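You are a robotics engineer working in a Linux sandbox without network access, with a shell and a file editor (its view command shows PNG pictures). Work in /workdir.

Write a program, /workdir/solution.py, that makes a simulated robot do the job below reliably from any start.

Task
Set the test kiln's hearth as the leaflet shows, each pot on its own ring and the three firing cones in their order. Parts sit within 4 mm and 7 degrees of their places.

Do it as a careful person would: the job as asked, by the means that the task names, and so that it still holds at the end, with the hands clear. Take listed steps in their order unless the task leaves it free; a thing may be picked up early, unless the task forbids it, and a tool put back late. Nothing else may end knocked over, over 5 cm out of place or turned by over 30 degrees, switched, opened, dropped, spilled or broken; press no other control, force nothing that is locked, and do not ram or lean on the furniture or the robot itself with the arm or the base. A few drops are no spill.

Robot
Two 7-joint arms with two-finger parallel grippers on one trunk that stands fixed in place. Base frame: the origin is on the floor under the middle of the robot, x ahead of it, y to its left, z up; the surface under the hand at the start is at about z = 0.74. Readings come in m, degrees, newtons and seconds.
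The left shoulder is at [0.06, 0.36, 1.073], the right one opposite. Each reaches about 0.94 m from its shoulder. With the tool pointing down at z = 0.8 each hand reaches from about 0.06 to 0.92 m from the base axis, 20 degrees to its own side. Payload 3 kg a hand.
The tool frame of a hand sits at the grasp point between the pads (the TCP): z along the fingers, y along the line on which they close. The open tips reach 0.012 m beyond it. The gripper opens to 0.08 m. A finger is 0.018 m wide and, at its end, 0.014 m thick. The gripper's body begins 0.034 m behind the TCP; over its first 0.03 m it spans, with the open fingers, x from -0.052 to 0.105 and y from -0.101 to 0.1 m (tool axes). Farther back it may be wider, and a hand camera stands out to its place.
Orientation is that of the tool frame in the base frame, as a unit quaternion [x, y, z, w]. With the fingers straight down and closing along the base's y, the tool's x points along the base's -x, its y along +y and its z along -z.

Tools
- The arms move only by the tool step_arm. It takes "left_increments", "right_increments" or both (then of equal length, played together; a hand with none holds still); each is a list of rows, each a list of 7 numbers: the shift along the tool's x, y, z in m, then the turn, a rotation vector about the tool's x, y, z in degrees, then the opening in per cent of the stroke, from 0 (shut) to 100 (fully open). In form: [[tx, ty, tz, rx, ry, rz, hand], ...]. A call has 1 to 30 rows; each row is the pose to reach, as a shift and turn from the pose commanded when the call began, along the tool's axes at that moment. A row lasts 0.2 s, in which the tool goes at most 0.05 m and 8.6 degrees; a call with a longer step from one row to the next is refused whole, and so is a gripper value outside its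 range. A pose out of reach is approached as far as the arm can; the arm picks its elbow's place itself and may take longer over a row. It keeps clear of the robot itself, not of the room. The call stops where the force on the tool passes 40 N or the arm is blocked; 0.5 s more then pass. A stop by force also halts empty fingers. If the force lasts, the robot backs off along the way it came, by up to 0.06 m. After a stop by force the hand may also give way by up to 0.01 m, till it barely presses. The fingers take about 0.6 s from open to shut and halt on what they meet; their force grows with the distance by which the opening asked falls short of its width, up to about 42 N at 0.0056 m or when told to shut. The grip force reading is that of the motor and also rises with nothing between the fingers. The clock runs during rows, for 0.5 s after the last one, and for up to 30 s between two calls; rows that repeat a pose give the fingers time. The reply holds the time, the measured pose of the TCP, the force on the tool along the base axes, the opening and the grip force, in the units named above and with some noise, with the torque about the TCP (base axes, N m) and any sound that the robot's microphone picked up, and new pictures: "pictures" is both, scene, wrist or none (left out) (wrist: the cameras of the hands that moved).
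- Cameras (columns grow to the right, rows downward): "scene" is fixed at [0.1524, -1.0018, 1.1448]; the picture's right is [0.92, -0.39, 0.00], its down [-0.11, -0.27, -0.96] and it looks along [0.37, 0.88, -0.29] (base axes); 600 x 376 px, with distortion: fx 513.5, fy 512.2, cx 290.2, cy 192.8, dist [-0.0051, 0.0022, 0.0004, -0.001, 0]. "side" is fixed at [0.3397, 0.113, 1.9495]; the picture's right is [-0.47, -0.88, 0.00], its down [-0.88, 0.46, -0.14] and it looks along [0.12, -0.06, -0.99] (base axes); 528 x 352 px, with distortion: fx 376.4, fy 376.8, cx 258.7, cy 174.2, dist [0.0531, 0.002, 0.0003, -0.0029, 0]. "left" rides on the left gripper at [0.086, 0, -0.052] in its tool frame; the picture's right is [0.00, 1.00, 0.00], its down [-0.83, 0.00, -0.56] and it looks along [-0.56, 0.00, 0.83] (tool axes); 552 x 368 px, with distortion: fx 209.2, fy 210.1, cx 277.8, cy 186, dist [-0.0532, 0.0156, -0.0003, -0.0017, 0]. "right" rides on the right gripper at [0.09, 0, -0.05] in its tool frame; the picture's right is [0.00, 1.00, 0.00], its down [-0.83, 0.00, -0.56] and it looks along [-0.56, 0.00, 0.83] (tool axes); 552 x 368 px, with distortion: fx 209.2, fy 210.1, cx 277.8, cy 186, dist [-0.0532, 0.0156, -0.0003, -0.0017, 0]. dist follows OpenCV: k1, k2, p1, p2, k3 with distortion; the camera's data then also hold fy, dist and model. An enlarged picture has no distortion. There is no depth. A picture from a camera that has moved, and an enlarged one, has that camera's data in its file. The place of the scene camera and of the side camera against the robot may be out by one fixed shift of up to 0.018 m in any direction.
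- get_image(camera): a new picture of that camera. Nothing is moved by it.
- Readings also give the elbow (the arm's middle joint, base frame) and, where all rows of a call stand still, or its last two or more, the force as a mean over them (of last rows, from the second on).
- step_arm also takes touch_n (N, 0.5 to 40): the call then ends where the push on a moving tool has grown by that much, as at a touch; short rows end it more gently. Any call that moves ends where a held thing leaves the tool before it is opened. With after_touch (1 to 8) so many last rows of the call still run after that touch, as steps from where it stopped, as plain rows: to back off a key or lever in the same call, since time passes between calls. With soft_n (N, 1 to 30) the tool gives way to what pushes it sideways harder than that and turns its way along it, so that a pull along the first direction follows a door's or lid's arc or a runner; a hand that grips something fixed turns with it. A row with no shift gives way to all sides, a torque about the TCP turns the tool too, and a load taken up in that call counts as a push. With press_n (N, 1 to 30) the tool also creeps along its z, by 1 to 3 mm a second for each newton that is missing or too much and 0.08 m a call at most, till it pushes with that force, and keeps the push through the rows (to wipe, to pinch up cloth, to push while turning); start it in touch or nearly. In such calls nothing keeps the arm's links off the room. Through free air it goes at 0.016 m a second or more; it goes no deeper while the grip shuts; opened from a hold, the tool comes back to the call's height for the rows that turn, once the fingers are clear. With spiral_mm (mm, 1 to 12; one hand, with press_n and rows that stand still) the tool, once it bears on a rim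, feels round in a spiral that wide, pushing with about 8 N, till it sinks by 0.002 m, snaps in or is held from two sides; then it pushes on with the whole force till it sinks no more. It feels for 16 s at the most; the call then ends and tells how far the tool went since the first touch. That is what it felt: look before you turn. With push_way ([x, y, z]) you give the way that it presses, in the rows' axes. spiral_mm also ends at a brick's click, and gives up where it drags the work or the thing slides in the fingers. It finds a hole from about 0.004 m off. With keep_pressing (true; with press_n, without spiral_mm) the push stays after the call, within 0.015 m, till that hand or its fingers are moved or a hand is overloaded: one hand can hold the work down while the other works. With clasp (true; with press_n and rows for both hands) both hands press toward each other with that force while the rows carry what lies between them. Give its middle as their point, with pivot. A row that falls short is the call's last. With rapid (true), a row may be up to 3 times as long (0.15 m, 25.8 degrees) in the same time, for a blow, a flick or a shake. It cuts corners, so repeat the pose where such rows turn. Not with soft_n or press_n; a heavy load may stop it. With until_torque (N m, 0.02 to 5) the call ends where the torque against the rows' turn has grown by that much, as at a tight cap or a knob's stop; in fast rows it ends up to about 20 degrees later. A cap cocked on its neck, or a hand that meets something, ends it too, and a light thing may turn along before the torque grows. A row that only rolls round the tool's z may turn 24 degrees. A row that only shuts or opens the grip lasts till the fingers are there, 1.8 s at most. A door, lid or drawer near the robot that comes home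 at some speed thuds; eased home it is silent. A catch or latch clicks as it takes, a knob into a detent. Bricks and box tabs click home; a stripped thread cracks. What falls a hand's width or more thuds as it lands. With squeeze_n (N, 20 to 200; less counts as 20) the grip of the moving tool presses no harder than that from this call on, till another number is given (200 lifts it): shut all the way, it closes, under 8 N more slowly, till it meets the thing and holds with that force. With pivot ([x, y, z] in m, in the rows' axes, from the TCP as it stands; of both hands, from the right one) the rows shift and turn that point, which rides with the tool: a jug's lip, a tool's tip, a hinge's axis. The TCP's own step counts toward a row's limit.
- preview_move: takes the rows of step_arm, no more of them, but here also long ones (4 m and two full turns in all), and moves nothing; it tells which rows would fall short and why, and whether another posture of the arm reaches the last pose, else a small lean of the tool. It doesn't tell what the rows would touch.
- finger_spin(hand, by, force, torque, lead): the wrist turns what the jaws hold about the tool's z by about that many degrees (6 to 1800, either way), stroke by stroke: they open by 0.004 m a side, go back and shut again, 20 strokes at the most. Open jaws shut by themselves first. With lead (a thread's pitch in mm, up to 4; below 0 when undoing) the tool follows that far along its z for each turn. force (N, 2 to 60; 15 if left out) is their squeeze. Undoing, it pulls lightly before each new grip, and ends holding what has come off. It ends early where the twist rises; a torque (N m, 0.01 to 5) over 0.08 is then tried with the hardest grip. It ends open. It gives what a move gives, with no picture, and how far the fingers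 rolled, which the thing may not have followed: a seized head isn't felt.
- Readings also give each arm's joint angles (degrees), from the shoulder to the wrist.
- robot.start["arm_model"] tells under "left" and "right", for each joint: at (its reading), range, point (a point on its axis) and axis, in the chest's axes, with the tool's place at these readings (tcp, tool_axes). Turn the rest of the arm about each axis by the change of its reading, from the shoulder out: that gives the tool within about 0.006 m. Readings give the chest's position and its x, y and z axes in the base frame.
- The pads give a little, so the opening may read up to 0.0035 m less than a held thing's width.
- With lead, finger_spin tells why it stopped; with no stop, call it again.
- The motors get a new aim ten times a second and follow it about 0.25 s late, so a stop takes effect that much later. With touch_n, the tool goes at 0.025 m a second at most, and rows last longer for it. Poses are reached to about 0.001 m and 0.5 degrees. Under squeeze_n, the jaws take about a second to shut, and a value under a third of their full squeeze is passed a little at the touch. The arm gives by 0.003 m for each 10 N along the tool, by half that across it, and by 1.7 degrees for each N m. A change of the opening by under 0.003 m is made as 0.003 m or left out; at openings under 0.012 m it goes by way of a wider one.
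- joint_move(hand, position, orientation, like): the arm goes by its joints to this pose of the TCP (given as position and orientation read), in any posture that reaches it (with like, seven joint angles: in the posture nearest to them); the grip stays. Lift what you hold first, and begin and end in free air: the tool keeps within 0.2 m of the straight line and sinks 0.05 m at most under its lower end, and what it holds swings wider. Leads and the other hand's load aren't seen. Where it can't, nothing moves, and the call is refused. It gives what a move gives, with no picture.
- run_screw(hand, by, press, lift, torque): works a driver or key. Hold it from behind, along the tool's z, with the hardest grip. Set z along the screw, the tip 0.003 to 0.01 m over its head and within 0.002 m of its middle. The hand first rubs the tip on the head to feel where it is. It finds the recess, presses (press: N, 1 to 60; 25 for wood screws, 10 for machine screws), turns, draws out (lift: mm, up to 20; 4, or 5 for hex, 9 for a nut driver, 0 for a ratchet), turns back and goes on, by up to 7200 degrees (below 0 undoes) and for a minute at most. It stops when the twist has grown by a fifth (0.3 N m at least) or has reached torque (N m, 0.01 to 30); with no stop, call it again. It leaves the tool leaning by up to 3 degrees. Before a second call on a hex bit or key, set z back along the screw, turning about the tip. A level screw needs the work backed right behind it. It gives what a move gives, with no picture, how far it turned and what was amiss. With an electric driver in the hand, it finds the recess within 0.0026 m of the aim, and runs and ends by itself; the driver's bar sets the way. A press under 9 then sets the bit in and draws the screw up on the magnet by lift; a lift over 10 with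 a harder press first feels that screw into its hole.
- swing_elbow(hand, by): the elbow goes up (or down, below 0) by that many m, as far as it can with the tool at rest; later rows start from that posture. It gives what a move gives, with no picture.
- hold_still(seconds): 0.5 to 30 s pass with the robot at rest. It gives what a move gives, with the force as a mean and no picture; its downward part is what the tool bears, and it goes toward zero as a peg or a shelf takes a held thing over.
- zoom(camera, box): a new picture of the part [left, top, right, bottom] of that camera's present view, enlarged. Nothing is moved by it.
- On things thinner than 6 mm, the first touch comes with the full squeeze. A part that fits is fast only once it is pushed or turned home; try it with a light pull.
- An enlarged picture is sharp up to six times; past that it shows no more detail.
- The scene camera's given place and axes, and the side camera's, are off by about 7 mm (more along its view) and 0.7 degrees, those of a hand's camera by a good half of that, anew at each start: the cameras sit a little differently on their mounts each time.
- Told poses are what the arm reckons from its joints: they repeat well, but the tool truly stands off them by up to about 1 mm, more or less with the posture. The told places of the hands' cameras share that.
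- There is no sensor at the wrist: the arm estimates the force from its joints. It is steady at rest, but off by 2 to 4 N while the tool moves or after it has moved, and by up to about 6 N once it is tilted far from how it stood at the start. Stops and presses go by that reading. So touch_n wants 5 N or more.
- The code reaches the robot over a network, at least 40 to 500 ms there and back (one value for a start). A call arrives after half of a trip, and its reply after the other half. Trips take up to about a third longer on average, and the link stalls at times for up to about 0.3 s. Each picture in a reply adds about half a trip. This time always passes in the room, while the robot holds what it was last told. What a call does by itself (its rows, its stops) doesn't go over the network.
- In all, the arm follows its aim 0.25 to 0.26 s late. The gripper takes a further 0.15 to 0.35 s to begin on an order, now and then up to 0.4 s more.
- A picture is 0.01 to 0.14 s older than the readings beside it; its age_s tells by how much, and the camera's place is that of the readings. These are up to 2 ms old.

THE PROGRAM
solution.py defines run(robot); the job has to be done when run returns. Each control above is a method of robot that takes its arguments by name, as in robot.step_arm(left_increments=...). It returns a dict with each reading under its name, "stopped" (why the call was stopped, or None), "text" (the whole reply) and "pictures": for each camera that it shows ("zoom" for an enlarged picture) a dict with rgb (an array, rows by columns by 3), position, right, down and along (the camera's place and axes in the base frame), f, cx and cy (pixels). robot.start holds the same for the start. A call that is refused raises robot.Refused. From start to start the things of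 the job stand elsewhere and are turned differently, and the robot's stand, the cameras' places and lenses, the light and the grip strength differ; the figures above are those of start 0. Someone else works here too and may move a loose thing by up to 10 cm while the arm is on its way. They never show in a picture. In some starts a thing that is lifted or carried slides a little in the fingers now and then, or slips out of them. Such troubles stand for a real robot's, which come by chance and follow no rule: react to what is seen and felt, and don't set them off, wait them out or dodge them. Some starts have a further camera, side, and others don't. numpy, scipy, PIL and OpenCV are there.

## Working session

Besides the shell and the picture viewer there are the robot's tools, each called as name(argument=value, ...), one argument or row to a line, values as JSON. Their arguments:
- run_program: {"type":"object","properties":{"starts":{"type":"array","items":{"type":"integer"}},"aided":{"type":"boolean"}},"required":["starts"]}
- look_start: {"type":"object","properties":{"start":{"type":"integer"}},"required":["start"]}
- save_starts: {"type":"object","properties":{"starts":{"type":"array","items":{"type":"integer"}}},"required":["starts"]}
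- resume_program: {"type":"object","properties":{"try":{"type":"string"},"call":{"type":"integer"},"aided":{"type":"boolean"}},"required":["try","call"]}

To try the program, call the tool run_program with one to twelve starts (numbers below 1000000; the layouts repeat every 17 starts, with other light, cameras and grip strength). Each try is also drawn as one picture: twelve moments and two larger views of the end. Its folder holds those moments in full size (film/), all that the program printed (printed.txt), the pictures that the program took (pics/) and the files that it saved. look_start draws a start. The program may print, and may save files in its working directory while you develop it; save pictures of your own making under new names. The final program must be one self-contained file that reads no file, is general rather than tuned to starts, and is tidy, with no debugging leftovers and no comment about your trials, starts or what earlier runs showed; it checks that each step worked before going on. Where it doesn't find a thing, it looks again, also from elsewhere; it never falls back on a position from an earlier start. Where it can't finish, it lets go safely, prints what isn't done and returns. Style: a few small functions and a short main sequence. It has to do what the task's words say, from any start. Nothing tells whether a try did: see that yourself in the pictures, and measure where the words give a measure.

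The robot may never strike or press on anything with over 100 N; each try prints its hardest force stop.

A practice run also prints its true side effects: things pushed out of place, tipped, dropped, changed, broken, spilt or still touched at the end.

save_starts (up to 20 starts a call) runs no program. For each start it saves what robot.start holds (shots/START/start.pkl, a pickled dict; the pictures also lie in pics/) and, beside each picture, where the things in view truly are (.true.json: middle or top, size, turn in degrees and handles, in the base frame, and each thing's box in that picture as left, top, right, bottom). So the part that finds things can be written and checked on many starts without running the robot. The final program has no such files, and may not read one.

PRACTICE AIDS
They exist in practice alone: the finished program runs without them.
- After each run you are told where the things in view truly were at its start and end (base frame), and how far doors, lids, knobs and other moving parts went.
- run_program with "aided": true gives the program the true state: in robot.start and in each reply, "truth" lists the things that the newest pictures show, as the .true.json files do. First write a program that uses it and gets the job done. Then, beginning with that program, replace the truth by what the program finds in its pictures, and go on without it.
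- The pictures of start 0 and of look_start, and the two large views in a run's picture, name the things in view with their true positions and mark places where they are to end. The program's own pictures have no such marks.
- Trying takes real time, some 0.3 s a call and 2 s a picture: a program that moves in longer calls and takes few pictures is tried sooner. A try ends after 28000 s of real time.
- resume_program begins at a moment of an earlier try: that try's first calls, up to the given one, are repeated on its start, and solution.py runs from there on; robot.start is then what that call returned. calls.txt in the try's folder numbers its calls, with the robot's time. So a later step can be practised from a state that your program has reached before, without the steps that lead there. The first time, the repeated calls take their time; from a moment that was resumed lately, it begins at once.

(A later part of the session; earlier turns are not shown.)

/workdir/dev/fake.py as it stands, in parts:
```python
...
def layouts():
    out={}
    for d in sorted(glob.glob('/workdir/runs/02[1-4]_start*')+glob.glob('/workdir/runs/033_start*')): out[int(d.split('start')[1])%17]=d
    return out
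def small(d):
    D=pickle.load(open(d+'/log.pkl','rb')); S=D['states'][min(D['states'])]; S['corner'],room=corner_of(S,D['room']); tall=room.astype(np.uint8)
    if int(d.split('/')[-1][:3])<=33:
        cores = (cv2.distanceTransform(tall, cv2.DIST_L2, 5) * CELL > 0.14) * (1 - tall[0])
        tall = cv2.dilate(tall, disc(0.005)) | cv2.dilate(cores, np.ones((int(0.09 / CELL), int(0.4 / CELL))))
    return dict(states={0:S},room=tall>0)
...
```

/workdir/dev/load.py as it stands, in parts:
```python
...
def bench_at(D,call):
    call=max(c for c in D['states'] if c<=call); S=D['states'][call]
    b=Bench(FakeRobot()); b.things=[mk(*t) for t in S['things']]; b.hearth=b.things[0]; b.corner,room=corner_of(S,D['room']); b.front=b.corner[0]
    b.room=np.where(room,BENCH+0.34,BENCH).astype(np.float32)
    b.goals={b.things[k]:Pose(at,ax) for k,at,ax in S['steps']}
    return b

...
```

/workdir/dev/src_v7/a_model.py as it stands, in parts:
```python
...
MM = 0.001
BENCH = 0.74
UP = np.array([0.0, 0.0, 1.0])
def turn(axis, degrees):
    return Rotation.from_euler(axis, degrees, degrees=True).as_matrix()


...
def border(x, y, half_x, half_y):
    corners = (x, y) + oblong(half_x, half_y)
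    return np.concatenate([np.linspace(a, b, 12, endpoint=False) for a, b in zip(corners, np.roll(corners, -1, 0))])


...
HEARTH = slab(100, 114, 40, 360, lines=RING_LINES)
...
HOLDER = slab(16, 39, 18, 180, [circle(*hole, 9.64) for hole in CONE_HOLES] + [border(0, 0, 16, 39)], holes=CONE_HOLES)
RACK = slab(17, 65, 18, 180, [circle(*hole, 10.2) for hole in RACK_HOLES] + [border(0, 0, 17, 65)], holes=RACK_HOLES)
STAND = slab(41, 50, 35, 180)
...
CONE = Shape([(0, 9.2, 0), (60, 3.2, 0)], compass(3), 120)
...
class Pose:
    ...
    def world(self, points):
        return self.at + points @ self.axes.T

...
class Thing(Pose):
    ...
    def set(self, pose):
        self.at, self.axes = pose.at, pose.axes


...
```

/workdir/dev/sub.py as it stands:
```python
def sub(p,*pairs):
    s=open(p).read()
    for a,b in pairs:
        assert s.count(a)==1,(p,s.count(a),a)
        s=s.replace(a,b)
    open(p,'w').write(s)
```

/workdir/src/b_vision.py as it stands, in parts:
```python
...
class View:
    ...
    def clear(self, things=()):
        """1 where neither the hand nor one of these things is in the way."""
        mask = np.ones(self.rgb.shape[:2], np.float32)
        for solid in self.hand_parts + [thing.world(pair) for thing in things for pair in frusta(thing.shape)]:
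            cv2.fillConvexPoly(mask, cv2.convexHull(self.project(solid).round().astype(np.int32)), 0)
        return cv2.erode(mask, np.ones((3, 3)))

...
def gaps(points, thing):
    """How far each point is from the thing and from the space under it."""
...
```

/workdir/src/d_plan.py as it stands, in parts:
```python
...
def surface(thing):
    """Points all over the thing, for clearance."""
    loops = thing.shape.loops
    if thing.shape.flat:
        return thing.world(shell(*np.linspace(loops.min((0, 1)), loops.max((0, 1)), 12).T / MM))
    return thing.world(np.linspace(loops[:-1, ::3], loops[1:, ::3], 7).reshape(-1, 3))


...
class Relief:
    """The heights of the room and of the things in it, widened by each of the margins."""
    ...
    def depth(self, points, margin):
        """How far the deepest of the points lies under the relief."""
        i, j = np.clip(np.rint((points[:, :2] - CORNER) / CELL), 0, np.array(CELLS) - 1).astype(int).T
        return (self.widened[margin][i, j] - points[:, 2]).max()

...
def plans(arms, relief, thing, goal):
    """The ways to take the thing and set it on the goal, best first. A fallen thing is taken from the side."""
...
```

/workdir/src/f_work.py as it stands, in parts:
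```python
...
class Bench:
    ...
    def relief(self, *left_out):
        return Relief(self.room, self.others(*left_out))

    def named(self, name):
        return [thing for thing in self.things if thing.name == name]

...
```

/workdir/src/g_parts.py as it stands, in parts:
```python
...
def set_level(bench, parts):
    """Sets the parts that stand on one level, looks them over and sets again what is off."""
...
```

View /tmp/m.png

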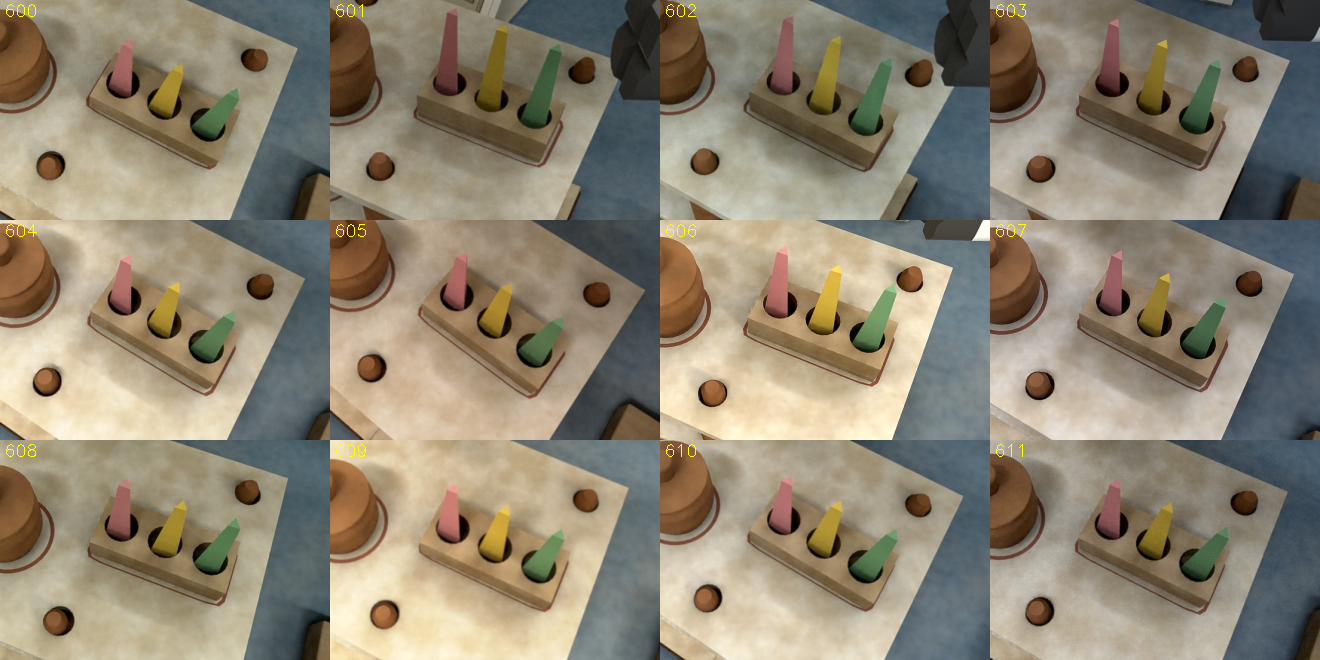

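```bash
cd /workdir/dev; cp -r ../src src_v8; for f in t14.py t14b.py t15.py t16.py t17.py t19.py t20.py t22.py; do echo "--- $f"; head -c 900 $f; done; sed -n 28,60p load.py
```

```text
--- t14.py
from load import *
run=sys.argv[1]; D=loadrun('runs/'+run)
c0=min(D['states']); b=bench_at(D,c0)
L=[l for l in D['log'] if 'dist' in l['pic'] and l['call']<=c0]
V=mkviews(L,D['mounts']); print(len(V),[l['call'] for l in L])
h,=b.named('cone holder'); known=[t for t in b.things if t is not h and t.shape not in (STAND,CONE)]
t=part('cone holder',HOLDER,'brick')
for sc,g in search(t.moved(Pose(b.hearth.at)),V,WHOLE_BENCH,known):
    a=g.at.copy(); y=g.yaw; sh=fit(g,V,None,known); print('%.2f'%sc,a,round(y),'->',g.at,round(g.yaw),'share %.2f'%sh,[round(v.coloured(g,'bench',known),2) for v in V])
ims=[]
for v in V:
    im=draw(v,[h],scale=3)[::-1,::-1]; u=(v.project(h.middle)*3).astype(int)
    if 0<u[0]<im.shape[1] and 0<u[1]<im.shape[0]:
        im=np.pad(im,((200,200),(200,200),(0,0))); ims.append(im[u[1]:u[1]+400,u[0]:u[0]+400][::-1,::-1])
save(ims,4)
--- t14b.py
exec(open('/workdir/dev/t14.py').read().split('def model')[0])
def unit(v): return v/np.linalg.norm(v)
def model(arm,pose,k,n):
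    along=pose.axes[:,2]; flange=pose.at-0.207*along; first=back=unit(arm.shoulder-flange)
    for _ in range(n):
        way=back+k*first; inward=unit(way-way@along*along)
        wrist=flange+0.088*inward; L=np.linalg.norm(arm.shoulder-wrist); line=unit(arm.shoulder-wrist)
        a=np.arccos(min((L*L+.393**2-.327**2)/(2*L*.393),1))+np.radians(12.1)
        back=np.cos(a)*line+np.sin(a)*unit(UP-line[2]*line)
    return wrist,back,np.cross(inward,along)*arm.sign
data=[]
for d in sorted(glob.glob('/workdir/runs/01[78]_start*')):
    for l in open(d+'/joints.txt'):
        w=l.split(' ',2); ls=[ast.literal_eval(x) for x in re.findall(r'\[.*?\]',w[2])]
        J,tool=fk(w[1],ls[1])
        if tool.at[2]<1.02: data.append((arms[w[1]],J,tool))
for k,n in((0,1),(0,2)--- t15.py
from load import *
# usage: run, state run, name, calls of the views
run,srun,name=sys.argv[1:4]; calls=list(map(int,sys.argv[4:]))
D=loadrun('runs/'+run); DS=loadrun('runs/'+srun)
b=bench_at(DS,calls[0] if srun==run else min(DS['states']))
V=mkviews([l for l in D['log'] if l['call'] in calls],D['mounts'])
thing=b.named(name)[0]; poses=b.resting(thing); known=b.others(thing)
guesses = sorted((guess for pose in poses for guess in search(thing.moved(pose), V, (0.13,0.13), known)), key=lambda g: -g[0])
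for score,guess in guesses[:6+len(poses)]:
    square = np.isclose(guess.axes[2, 2], round(guess.axes[2, 2])); a=guess.middle
    share = fit(guess, V, None if square else (5, 5, 4, 10, 10, 10), known)
    print('%.2f %.2f sum %.2f'%(score,share,0.7*score+0.1*square+share),a,guess.middle,'tilt %.0f'%np.degrees(np.arccos(np.clip(guess.axes[2,2],-1,1))))
print(find(thing,poses,V,(0.13,0.13),kno--- t16.py
"""Re-runs every look_for of the given runs offline and compares with the truth."""
from load import *
import re
for d in sorted(sum((glob.glob('/workdir/runs/'+p+'*') for p in sys.argv[1:]),[])):
    try: D=loadrun(d); T=open(d+'/trace.txt').read().splitlines()
    except Exception as e: continue
    if not D.get('states'): continue
    op=None
    for line in T:
        m=re.match(r'(\d+) look_for (.*)',line)
        if m: op=int(m[1]),m[2].strip()
        m=re.match(r'(\d+) +-> look_for (.*) middle \[(.*?)\] tilt (\d+)(.*)',line)
        if m and op:
            try: b=bench_at(D,op[0])
            except Exception as e: print('no state',e); continue
            was=np.array(m[3].split(),float); L=[l for l in D['log'] if op[0]<l['call']<=int(m[1])][:4]
            V=mkviews(L,D['mounts'])
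            thing=min(b.named(op[1]),key=lambda t:min(np.linalg.norm(t.at-was),np.linalg.norm(b.g--- t17.py
from load import *
import re
R=FakeRobot(); arms={s:Arm(R,s) for s in SIDES}; M=R.start['arm_model']
print(M['right']['range'], M['left']['range'])
def fk(side,q):
    m=M[side]; P=Pose(np.array(m['tcp'],float),np.array(m['tool_axes'],float).T)
    for k in range(6,-1,-1):
        p=np.array(m['point'][k]); Rm=spin(np.array(m['axis'][k])*np.radians(q[k]-m['at'][k]))
        P=Pose(p-Rm@p,Rm)@P
    return P+np.array(R.start['chest position'])
rows=[]
for f in glob.glob('runs/0[23]*/joints.txt'):
    for l in open(f):
        m=re.match(r'\d+ (\w+) (\[.*?\]) (\[.*?\]) (\[.*?\])',l)
        rows.append((m[1],tuple(eval(m[3]))))
rows=list(set(rows)); print(len(rows))
out=[]
for side,q in rows:
    a=arms[side]; P=fk(side,q); w=a.unwound(P)
    wrist,back,aside=a.forearm(P); inward=unit(wrist-(P.at-0.207*P.axes[:,2]))
    ang=np.degrees(np.arctan2(inward@P.axes[:,1],inward@P.axes[:,0]))
    o--- t19.py
from load import *
import glob, pickle
rows=[]
def true_of(truth,name,middle):
    key = {'three-ring shelf': 'three', 'top shelf': 'top kiln', 'tall prop': 'tall', 'short prop': 'short', 'jar': 'brown', 'lid': 'salt jar lid', 'cone holder': 'cone plaque'}.get(name, name.split()[0])
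    c = [t for t in truth or [] if t['name'].startswith(key) and name.split()[-1].replace('holder', 'plaque') in t['name']]
    return min(c, key=lambda t: np.linalg.norm(t['centre'] - middle)) if c else None
for d in sorted(glob.glob('../runs/03[35]_*')+glob.glob('../runs/024_*')):
    try: D=pickle.load(open(d+'/log.pkl','rb'))
    except Exception: continue
    for l in D['log']:
        for f in l.get('fits',[]):
            if f['play'] and tuple(f['play'][:5])==(6,2,8,2,8):
                b=mk(f['name'],*f['before']); a=mk(f['name'],*f['after']); t=true_of(l['truth'],f['name'],a.middle)
               --- t20.py
from fake import *
L=layouts()
for k,name,xy in ((404%17,'yellow cup',(0.60,-0.66)),(406%17,'white cup',(0.393,-0.387))):
    b=bench_at(small(L[k]),0); parts=list(b.goals); t,=b.named(name)
    for e in parts[:parts.index(t)]: e.set(b.goals[e])
    t.set(CUP.tilted(180)+np.r_[xy,BENCH]); print(k,b.corner,t.at,t.middle)
    rel=b.relief(t); P=plans(b.arms,rel,t,t); print(len(P),[(round(p.cost,1),p.arm.side,p.grip.tips,round(np.degrees(np.arccos(-p.pick.axes[2,2])))) for p in P[:8]])
    spots=open_bench(b,t,(rel,rel),np.zeros((1,3))); print(len(spots))
    for spot in spots[:100:10]:
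        out=[]
        for tilt in (0,13,26,88,100,110):
            pose=spot@CUP.tilted(tilt); P=plans(b.arms,rel,t,pose); out.append(round(P[0].cost,1) if P else None)
        P=plans(b.arms,rel,t.moved(spot@CUP.tilted(88)),spot@CUP.tilted(13))
        print(spot.at,round(spot.yaw),out,P and round(P[0].co--- t22.py
from load import *
import re
b=Bench(FakeRobot()); MM_=b.arms[0].robot.start['arm_model']
def fk(h,q):
    M=MM_[h]; T=Pose(); pts=[]
    for k in range(7):
        p=np.array(M['point'][k]); a=np.array(M['axis'][k]); pts.append(T.world(p))
        T=T@Pose(p)@Pose(axes=spin(a*np.radians(q[k]-M['at'][k])))@Pose(-p)
    tool=T@Pose(np.array(M['tcp']),np.array(M['tool_axes']).T); c=np.array([0,0,1.073])
    return np.array(pts)+c,tool+c
R=[]
for f in glob.glob('/workdir/runs/0[34]*/joints.txt'):
    for l in open(f):
        h=l.split()[1]; L=re.findall(r'\[(.*?)\]',l); q=eval(L[1]); pos=np.array(eval(L[0]))
        if abs(q[5]-60)<20 and np.random.rand()<0.97: continue
        pts,tool=fk(h,q); arm=b.arms[h=='right']
        if np.linalg.norm(tool.at-pos)>0.03: continue
        w,back,aside=arm.forearm(tool); al=tool.axes[:,2]
        direct=unit(arm.shoulder-(tool.at-0.207*al)); inward=u    return sorted(d for d in glob.glob('/workdir/runs/*_start%d'%s) if int(d.split('/')[-1][:3])>=lo)[-1]
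def loadrun(d):
    D=pickle.load(open(d+'/log.pkl','rb'))
    for h in ('left','right'):
        for v in mkviews([l for l in D['log'] if l['hand']==h][:1],D['mounts']): v.like('bench')
    return D
def mkviews(L,M):
    if 'lens' not in M:
        M['lens']={h:Lens(M[h]) for h in ('left','right')}
    return [View(l['pic'],M['lens'][l['hand']],[l['pose'][0]+s@l['pose'][1].T for s in hand_outline(l['opening'])]) for l in L]
def from_truth(T):
    out=[]
    for o in T:
        n=o['name']
        sh,col=(TALL_PROP,'tan') if 'tall' in n else (SHORT_PROP,'brown') if 'short' in n else (BOTTLE,n.split()[0]) if 'bottle' in n else (CUP,n.split()[0]) if 'cup' in n else (MIDDLE_SHELF,'white') if 'three' in n else (TOP_SHELF,'white') if 'top' in n else (LID,'brown') if 'lid' in n else (JAR,'brown')
        out.append(Thing(np.array([*o['centre'][:2],o['foot_top_z'][0]]),turn('z',o['yaw']+(90 if 'shelf' in n else 0)),n,sh,col))
    return out
KINDS={'hearth':(HEARTH,'brick'),'three-ring shelf':(MIDDLE_SHELF,'white'),'top shelf':(TOP_SHELF,'white'),'short prop':(SHORT_PROP,'brown'),'tall prop':(TALL_PROP,'tan'),'jar':(JAR,'brown'),'lid':(LID,'brown'),'rack':(RACK,'tan'),'holder':(HOLDER,'brick')}
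def world_of(s):
    out=[]
    for n,at,ax in pickle.load(open('/workdir/dev/worlds/world%d.pkl'%s,'rb')):
        sh,c=KINDS.get(n) or ({'cup':CUP,'bottle':BOTTLE}[n.split()[1]],n.split()[0])
        out.append(Thing(at,ax,n,sh,c))
    return out
def kind(n):
    if n=='cone holder': return HOLDER,'brick'
    if n=='stand': return STAND,''
    return KINDS.get(n) or ({'cup':CUP,'bottle':BOTTLE,'cone':CONE}[n.split()[1]],n.split()[0])
def mk(n,at,ax): return Thing(np.array(at),np.array(ax),n,*kind(n))
def showcalls(D,calls,out='/tmp/m.png',cols=3,which='after',scale=1,over=True):
    ims=[]
    for l in D['log']:
        if l['call'] in calls:
```

```bash
cd /workdir/dev; export OMP_NUM_THREADS=1; cat > t26.py <<'E'
# random layouts: loose parts re-scattered like those of the known layouts
from fake import *
import os
if os.path.exists('/tmp/L.pkl'): L=pickle.load(open('/tmp/L.pkl','rb'))
else:
    L={k:small(d) for k,d in layouts().items()}; pickle.dump(L,open('/tmp/L.pkl','wb'))
B={k:bench_at(L[k],0) for k in L}
def foot(t):
    l=t.shape.loops; return t.world(l[np.linalg.norm(l[...,:2],axis=2).max(1).argmax()])[:,:2] if not t.shape.flat else t.world(np.c_[border(0,0,*t.shape.corners[0]),np.zeros(48)]*MM)[:,:2]
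def gap(a,b):
    if gaps(a.at*(1,1,0),b)==0 or gaps(b.at*(1,1,0),a)==0: return -1
    return np.linalg.norm(foot(a)[:,None]-foot(b),axis=2).min()
def loose(b): return [t for t in b.things if t.shape not in (HEARTH,STAND,CONE) and not t.shelf]
def fixed(b): return [t for t in b.things if t.shape is HEARTH or t.shelf]
def cls(t): return t.name.split()[-1]
if __name__=='__main__' and len(sys.argv)==1:
    G={}
    for b in B.values():
        for t in loose(b):
            for o in loose(b)+fixed(b):
                if o is not t: G.setdefault(cls(t),{}).setdefault(cls(o),[]).append(gap(t,o))
    for c in G: print(c,{o:(int(1000*np.sort(v)[0]),int(1000*np.sort(v)[min(3,len(v)-1)])) for o,v in G[c].items()})
    for c in G:
        P=np.array([t.at[:2]-b.hearth.at[:2] for b in B.values() for t in loose(b) if cls(t)==c]); print(c,P.min(0).round(2),P.max(0).round(2))
    for k,b in sorted(B.items()): print(k,b.hearth.at[:2].round(2),(b.corner-b.hearth.at[:2]).round(2),[((t.at-b.hearth.at)[:2].round(2).tolist(),round(t.yaw)) for t in b.things if t.shelf or t.shape in (RACK,HOLDER)])
E
python3 t26.py
```

```text
cup {'cup': (30, 31), 'bottle': (22, 31), 'prop': (100, 178), 'jar': (37, 60), 'lid': (31, 41), 'rack': (26, 28), 'holder': (185, 217), 'hearth': (20, 45), 'shelf': (23, 25)}
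bottle {'cup': (22, 31), 'bottle': (26, 28), 'prop': (38, 71), 'jar': (46, 55), 'lid': (40, 44), 'rack': (16, 48), 'holder': (83, 193), 'hearth': (12, 39), 'shelf': (20, 28)}
prop {'cup': (100, 178), 'bottle': (38, 71), 'prop': (21, 26), 'jar': (302, 422), 'lid': (160, 344), 'rack': (19, 25), 'holder': (20, 34), 'hearth': (4, 6), 'shelf': (19, 32)}
jar {'cup': (37, 60), 'bottle': (46, 55), 'prop': (302, 422), 'lid': (65, 82), 'rack': (258, 284), 'holder': (428, 499), 'hearth': (137, 269), 'shelf': (39, 45)}
lid {'cup': (31, 41), 'bottle': (40, 44), 'prop': (160, 344), 'jar': (65, 82), 'rack': (101, 270), 'holder': (244, 428), 'hearth': (81, 240), 'shelf': (0, 56)}
rack {'cup': (26, 28), 'bottle': (16, 48), 'prop': (19, 25), 'jar': (258, 284), 'lid': (101, 270), 'holder': (28, 42), 'hearth': (21, 30), 'shelf': (26, 110)}
holder {'cup': (185, 217), 'bottle': (83, 193), 'prop': (20, 34), 'jar': (428, 499), 'lid': (244, 428), 'rack': (28, 42), 'hearth': (7, 24), 'shelf': (3, 100)}
cup [-0.24 -0.55] [ 0.1  -0.16]
bottle [-0.23 -0.53] [0.2  0.05]
prop [-0.24 -0.05] [0.21 0.46]
jar [-0.1  -0.55] [ 0.13 -0.27]
lid [-0.2  -0.54] [ 0.2 -0.1]
rack [-0.21 -0.1 ] [-0.14  0.01]
holder [-0.21  0.05] [-0.05  0.23]
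0 [0.58 0.  ] [-0.26 -0.7 ] [([-0.01, 0.24], 3), ([0.03, -0.27], 0), ([-0.15, -0.06], 11), ([-0.2, 0.1], 65)]
1 [0.59 0.05] [-0.26 -0.7 ] [([0.09, 0.3], 6), ([0.05, -0.29], -1), ([-0.17, -0.07], 16), ([-0.21, 0.05], -95)]
2 [ 0.63 -0.05] [-0.25 -0.7 ] [([0.08, 0.27], 23), ([0.03, -0.26], 0), ([-0.18, -0.07], 0), ([-0.2, 0.14], -7)]
3 [0.73 0.1 ] [-0.26 -0.7 ] [([0.11, 0.22], -6), ([0.03, -0.26], 0), ([-0.16, -0.06], -12), ([-0.18, 0.12], -51)]
4 [ 0.63 -0.  ] [-0.25 -0.7 ] [([0.02, 0.3], -5), ([0.02, -0.25], -2), ([-0.15, -0.04], 0), ([-0.2, 0.08], -23)]
5 [ 0.64 -0.05] [-0.26 -0.7 ] [([0.08, 0.23], -15), ([0.04, -0.25], 1), ([-0.16, -0.07], -4), ([-0.18, 0.23], -26)]
6 [0.78 0.  ] [-0.26 -0.7 ] [([0.11, 0.23], 0), ([0.07, -0.25], -5), ([-0.18, -0.06], 1), ([-0.13, 0.07], -11)]
7 [0.73 0.05] [-0.26 -0.7 ] [([0.1, 0.24], 6), ([0.06, -0.24], 1), ([-0.2, -0.07], -13), ([-0.2, 0.12], -7)]
8 [0.73 0.  ] [-0.26 -0.7 ] [([0.09, 0.25], -18), ([0.08, -0.22], 2), ([-0.18, -0.07], 0), ([-0.15, 0.08], 14)]
9 [ 0.63 -0.  ] [-0.25 -0.7 ] [([0.08, 0.27], 18), ([0.04, -0.26], -3), ([-0.2, -0.08], 9), ([-0.21, 0.08], 39)]
10 [0.59 0.05] [-0.26 -0.7 ] [([0.08, 0.23], -10), ([0.04, -0.22], 3), ([-0.2, 0.01], -5), ([-0.05, 0.2], -56)]
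11 [ 0.74 -0.05] [-0.26 -0.7 ] [([0.05, 0.29], 8), ([-0.03, -0.24], -9), ([-0.14, -0.05], 3), ([-0.06, 0.2], 51)]
12 [0.68 0.  ] [-0.25 -0.7 ] [([0.11, 0.22], 0), ([0.02, -0.25], 0), ([-0.19, -0.05], 6), ([-0.15, 0.12], -52)]
13 [ 0.69 -0.1 ] [-0.26 -0.7 ] [([0.09, 0.24], 9), ([0.02, -0.26], 0), ([-0.17, -0.06], -13), ([-0.18, 0.08], 71)]
14 [ 0.68 -0.05] [-0.25 -0.7 ] [([0.05, 0.28], 7), ([0.06, -0.27], 0), ([-0.2, -0.07], 12), ([-0.18, 0.11], -86)]
15 [ 0.63 -0.  ] [-0.25 -0.7 ] [([0.03, 0.28], 0), ([0.08, -0.31], -1), ([-0.21, -0.03], 1), ([-0.16, 0.11], 75)]
16 [ 0.63 -0.05] [-0.25 -0.7 ] [([0.06, 0.25], 19), ([0.06, -0.26], -2), ([-0.16, -0.1], -2), ([-0.19, 0.08], -30)]
```

```bash
cd /workdir/dev; export OMP_NUM_THREADS=1; cat >> t26.py <<'E'
def scatter(seed):
    rng=np.random.default_rng(seed); k=sorted(L)[seed%17]; b=bench_at(L[k],0); placed=fixed(b)+b.named('rack')
    room=Relief(b.room,[])
    for t in sorted(loose(b),key=lambda t:-t.shape.radius):
        if t.shape is RACK: continue
        P=[o.at[:2]-c.hearth.at[:2] for c in B.values() for o in loose(c) if cls(o)==cls(t)]
        for _ in range(2000):
            t.set(Pose(np.r_[b.hearth.at[:2]+P[rng.integers(len(P))]+rng.normal(0,0.012,2),BENCH],turn('z',rng.uniform(-180,180))))
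            if room.depth(surface(t)+0.002*UP,0.016)<0 and foot(t)[:,0].min()>b.corner[0]+0.004 and all(gap(t,o)>(0.012 if o.shape is HEARTH else 0.026) for o in placed): break
        else: print('crowded',t.name)
        placed.append(t)
    return b
def play(b):
    parts=list(b.goals); LINE.clear()
    middle, top = (k for k, thing in enumerate(parts) if thing.shelf)
    try:
        for level in (parts[:middle], parts[middle:top], parts[top:]): set_level(b,level)
        return 'ok'
    except Trouble as e: return 'FAIL %s'%e
if __name__=='__main__' and len(sys.argv)>1:
    for seed in range(*map(int,sys.argv[1:])):
        t0=time.time(); r=play(scatter(seed)); print(seed,r,LINE,round(time.time()-t0),flush=True)
E
timeout 560 python3 t26.py 0 200 2 > /tmp/a.txt & timeout 560 python3 t26.py 1 200 2 > /tmp/b.txt; wait; cat /tmp/a.txt /tmp/b.txt | wc -l; grep -h "FAIL\|crowded" /tmp/a.txt /tmp/b.txt | cut -c1-260; grep -c tug /tmp/a.txt /tmp/b.txt
```

```text
141
6 FAIL no way was found to take the tall prop to its place ['short prop ->0 (0.76 0.40) c1'] 4
8 FAIL no way was found to take the lid to its place ['short prop ->0 (0.67 0.42) c3'] 8
24 FAIL no way was found to take the lid to its place ['short prop ->0 (0.65 0.31) c3'] 8
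28 FAIL no way was found to take the green bottle to its place ['lid ->0 (0.62 -0.51) c0'] 4
40 FAIL no way was found to take the tall prop to its place ['jar ->0 (0.79 -0.50) c1'] 4
42 FAIL no way was found to take the lid to its place [] 7
54 FAIL no way was found to take the tall prop to its place ['blue bottle ->0 (0.56 -0.12) c6'] 4
58 FAIL no way was found to take the black bottle to its place [] 4
62 FAIL no way was found to take the lid to its place ['red cup ->0 (0.80 -0.63) c7'] 12
76 FAIL no way was found to take the green bottle to its place [] 4
92 FAIL no way was found to take the blue bottle to its place [] 4
96 FAIL no way was found to take the green bottle to its place ['short prop ->0 (0.61 0.37) c0'] 4
110 FAIL no way was found to take the tall prop to its place ['lid ->0 (0.74 -0.44) c1'] 4
122 FAIL no way was found to take the black bottle to its place ['jar ->0 (0.84 -0.40) c1'] 5
126 FAIL no way was found to take the black bottle to its place ['short prop ->0 (0.59 0.15) c4'] 5
3 FAIL no way was found to take the blue bottle to its place ['green bottle ->0 (0.58 0.20) c7', 'lid ->0 (0.74 -0.42) c0'] 5
11 FAIL no way was found to take the green bottle to its place ['short prop ->0 (0.61 0.37) c2'] 4
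23 FAIL no way was found to take the blue bottle to its place ['green bottle ->0 (0.73 -0.38) c6', 'short prop ->0 (0.76 0.40) c1', 'short prop ->0 (0.58 0.32) c3', 'jar ->0 (0.71 -0.48) c2'] 15
25 FAIL no way was found to take the green bottle to its place ['short prop ->0 (0.61 0.18) c0', 'lid ->0 (0.72 -0.42) c2'] 6
29 FAIL no way was found to take the tall prop to its place ['blue bottle ->0 (0.85 -0.18) c5', 'jar ->0 (0.79 -0.44) c1'] 5
45 FAIL no way was found to take the tall prop to its place ['green bottle ->0 (0.84 -0.33) c6'] 4
57 FAIL no way was found to take the short prop to its place [] 7
59 FAIL no way was found to take the green bottle to its place [] 5
71 FAIL no way was found to take the black bottle to its place [] 4
75 FAIL no way was found to take the green bottle to its place ['jar ->0 (0.72 -0.37) c0', 'lid ->0 (0.76 -0.45) c2'] 7
91 FAIL no way was found to take the lid to its place ['red cup ->0 (0.69 -0.48) c0', 'cone holder ->0 (0.72 0.24) c5', 'jar ->0 (0.73 -0.40) c2'] 15
93 FAIL no way was found to take the tall prop to its place ['short prop ->0 (0.61 0.20) c0', 'jar ->0 (0.78 -0.48) c1'] 6
105 FAIL no way was found to take the green bottle to its place [] 4
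113 FAIL no way was found to take the tall prop to its place ['green bottle ->0 (0.52 -0.17) c6', 'short prop ->0 (0.57 0.31) c3'] 7
125 FAIL no way was found to take the black bottle to its place ['tall prop ->0 (0.76 0.16) c8', 'jar ->0 (0.83 -0.60) c5', 'green bottle ->0 (0.77 -0.48) c1'] 6
131 FAIL no way was found to take the short prop to its place ['black bottle ->0 (0.61 0.18) c9', 'jar ->0 (0.65 -0.50) c0'] 7
/tmp/a.txt:0
/tmp/b.txt:0
```

```bash
cd /workdir/dev; export OMP_NUM_THREADS=1; cat > /tmp/t27.py <<'E'
import sys; sys.path.insert(0,'/workdir/dev'); a=sys.argv[1:]; sys.argv=sys.argv[:1]
from t26 import *
print('max reach in real layouts',{c:round(max(min(np.linalg.norm((t.at-x.shoulder)[:2]) for x in b.arms) for b in B.values() for t in loose(b) if cls(t)==c),3) for c in ('cup','bottle','prop','jar','lid','holder')})
for seed in map(int,a):
    b=scatter(seed); out=[]
    for t in loose(b):
        if t.shape is RACK: continue
        if not plans(b.arms,b.relief(t),t,t):
            alone=bool(plans(b.arms,Relief(BENCH,[]),t,t)); room=bool(plans(b.arms,Relief(b.room,[]),t,t)); fx=bool(plans(b.arms,Relief(b.room,fixed(b)),t,t))
            out.append('%s abs %s rel %s d %.2f alone %d room %d fixed %d'%(t.name,t.at[:2].round(2),(t.at-b.hearth.at)[:2].round(2),min(np.linalg.norm((t.at-x.shoulder)[:2]) for x in b.arms),alone,room,fx))
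    print(seed,out,flush=True)
E
python3 /tmp/t27.py $(grep -h FAIL /tmp/a.txt | cut -d' ' -f1) > /tmp/c.txt & python3 /tmp/t27.py $(grep -h FAIL /tmp/b.txt | cut -d' ' -f1) > /tmp/d.txt; wait; cat /tmp/c.txt; tail -n +2 /tmp/d.txt
```

```text
max reach in real layouts {'cup': np.float64(0.797), 'bottle': np.float64(0.861), 'prop': np.float64(0.805), 'jar': np.float64(0.798), 'lid': np.float64(0.821), 'holder': np.float64(0.663)}
6 ['green bottle abs [ 1.01 -0.1 ] rel [ 0.23 -0.1 ] d 0.98 alone 0 room 0 fixed 0', 'tall prop abs [0.92 0.06] rel [0.13 0.06] d 0.91 alone 0 room 0 fixed 0']
8 ['lid abs [ 0.97 -0.09] rel [ 0.23 -0.09] d 0.95 alone 0 room 0 fixed 0']
24 ['lid abs [ 0.93 -0.03] rel [ 0.2  -0.08] d 0.94 alone 0 room 0 fixed 0']
28 ['green bottle abs [ 0.93 -0.08] rel [ 0.19 -0.03] d 0.91 alone 0 room 0 fixed 0', 'cone holder abs [0.59 0.03] rel [-0.15  0.08] d 0.62 alone 1 room 1 fixed 1']
40 ['tall prop abs [0.92 0.08] rel [0.13 0.08] d 0.90 alone 0 room 0 fixed 0', 'tall prop abs [0.99 0.04] rel [0.21 0.04] d 0.99 alone 0 room 0 fixed 0', 'lid abs [ 0.96 -0.08] rel [ 0.17 -0.08] d 0.94 alone 0 room 0 fixed 0']
42 ['lid abs [ 0.95 -0.09] rel [ 0.21 -0.09] d 0.93 alone 0 room 0 fixed 0']
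54 ['tall prop abs [0.97 0.16] rel [0.23 0.06] d 0.93 alone 0 room 0 fixed 0']
58 ['blue bottle abs [ 0.91 -0.02] rel [ 0.18 -0.07] d 0.92 alone 0 room 0 fixed 0', 'black bottle abs [ 0.92 -0.13] rel [ 0.19 -0.18] d 0.89 alone 1 room 1 fixed 0']
62 ['lid abs [ 0.93 -0.17] rel [ 0.19 -0.12] d 0.89 alone 0 room 0 fixed 0']
76 ['green bottle abs [ 0.89 -0.03] rel [ 0.16 -0.03] d 0.89 alone 1 room 1 fixed 0']
92 ['blue bottle abs [0.94 0.01] rel [ 0.2  -0.04] d 0.94 alone 0 room 0 fixed 0']
96 ['green bottle abs [ 0.92 -0.1 ] rel [ 0.18 -0.05] d 0.90 alone 1 room 1 fixed 0']
110 ['blue bottle abs [ 0.91 -0.06] rel [ 0.17 -0.06] d 0.90 alone 0 room 0 fixed 0', 'tall prop abs [0.94 0.06] rel [0.21 0.06] d 0.93 alone 0 room 0 fixed 0']
122 ['blue bottle abs [ 0.9 -0. ] rel [ 0.17 -0.1 ] d 0.91 alone 0 room 0 fixed 0', 'black bottle abs [ 0.92 -0.09] rel [ 0.18 -0.19] d 0.90 alone 0 room 0 fixed 0']
126 ['black bottle abs [ 0.94 -0.16] rel [ 0.21 -0.21] d 0.90 alone 0 room 0 fixed 0']
3 ['blue bottle abs [ 0.93 -0.09] rel [ 0.2  -0.19] d 0.92 alone 0 room 0 fixed 0']
11 ['green bottle abs [ 0.94 -0.11] rel [ 0.2  -0.06] d 0.91 alone 0 room 0 fixed 0']
23 ['blue bottle abs [ 0.95 -0.03] rel [ 0.17 -0.03] d 0.95 alone 0 room 0 fixed 0']
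25 ['green bottle abs [ 0.93 -0.07] rel [ 0.2  -0.07] d 0.92 alone 0 room 0 fixed 0']
29 ['tall prop abs [0.9  0.05] rel [0.22 0.05] d 0.90 alone 1 room 1 fixed 0']
45 ['black bottle abs [ 0.94 -0.17] rel [ 0.21 -0.12] d 0.90 alone 0 room 0 fixed 0', 'tall prop abs [ 0.97 -0.01] rel [0.23 0.04] d 0.97 alone 0 room 0 fixed 0']
57 ['short prop abs [0.91 0.08] rel [0.13 0.08] d 0.90 alone 0 room 0 fixed 0']
59 ['green bottle abs [ 0.91 -0.06] rel [ 0.18 -0.06] d 0.91 alone 0 room 0 fixed 0', 'cone holder abs [0.58 0.08] rel [-0.16  0.08] d 0.59 alone 1 room 1 fixed 1']
71 ['green bottle abs [ 0.91 -0.08] rel [ 0.18 -0.18] d 0.90 alone 1 room 1 fixed 0', 'black bottle abs [0.92 0.02] rel [ 0.18 -0.08] d 0.92 alone 0 room 0 fixed 0']
75 ['green bottle abs [ 0.89 -0.02] rel [ 0.16 -0.07] d 0.90 alone 0 room 0 fixed 0']
91 ['lid abs [ 0.91 -0.48] rel [ 0.13 -0.48] d 0.86 alone 1 room 0 fixed 0']
93 ['green bottle abs [ 0.89 -0.03] rel [ 0.16 -0.03] d 0.90 alone 1 room 1 fixed 0', 'tall prop abs [0.96 0.02] rel [0.22 0.02] d 0.96 alone 0 room 0 fixed 0']
105 ['green bottle abs [ 0.94 -0.  ] rel [ 0.21 -0.1 ] d 0.95 alone 0 room 0 fixed 0']
113 ['tall prop abs [0.94 0.  ] rel [0.21 0.05] d 0.95 alone 0 room 0 fixed 0']
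125 ['black bottle abs [ 0.93 -0.11] rel [ 0.15 -0.11] d 0.91 alone 0 room 0 fixed 0', 'lid abs [ 0.93 -0.44] rel [ 0.15 -0.44] d 0.88 alone 1 room 0 fixed 0']
131 ['short prop abs [0.9  0.04] rel [0.22 0.04] d 0.90 alone 0 room 0 fixed 0']
```

```bash
cd /workdir/dev; export OMP_NUM_THREADS=1; python3 - <<'E'
from sub import sub
sub('t26.py',("            if room.depth(","            if min(np.linalg.norm((t.at-x.shoulder)[:2]) for x in b.arms)<{'bottle':0.865,'holder':0.75}.get(cls(t),0.83) and room.depth("))
E
timeout 570 python3 t26.py 200 400 2 > /tmp/a.txt & timeout 570 python3 t26.py 201 400 2 > /tmp/b.txt; wait; cat /tmp/a.txt /tmp/b.txt | wc -l; grep -h "FAIL\|crowded\|tug" /tmp/a.txt /tmp/b.txt | cut -c1-260; cat /tmp/a.txt /tmp/b.txt | grep -o " c[0-9]*'" | tr -d " c'" | sort -n | uniq -c | tail -8 | paste -s
```

```text
149
329 ok ['black bottle ->0 (0.85 -0.44) c3', 'tug cone holder c3 [-20.   1.]', 'cone holder ->0 (0.60 0.08) c4'] 19
      4 6	      4 7	      1 8	      9 9	      9 10	      1 11	      1 12	      1 14
```

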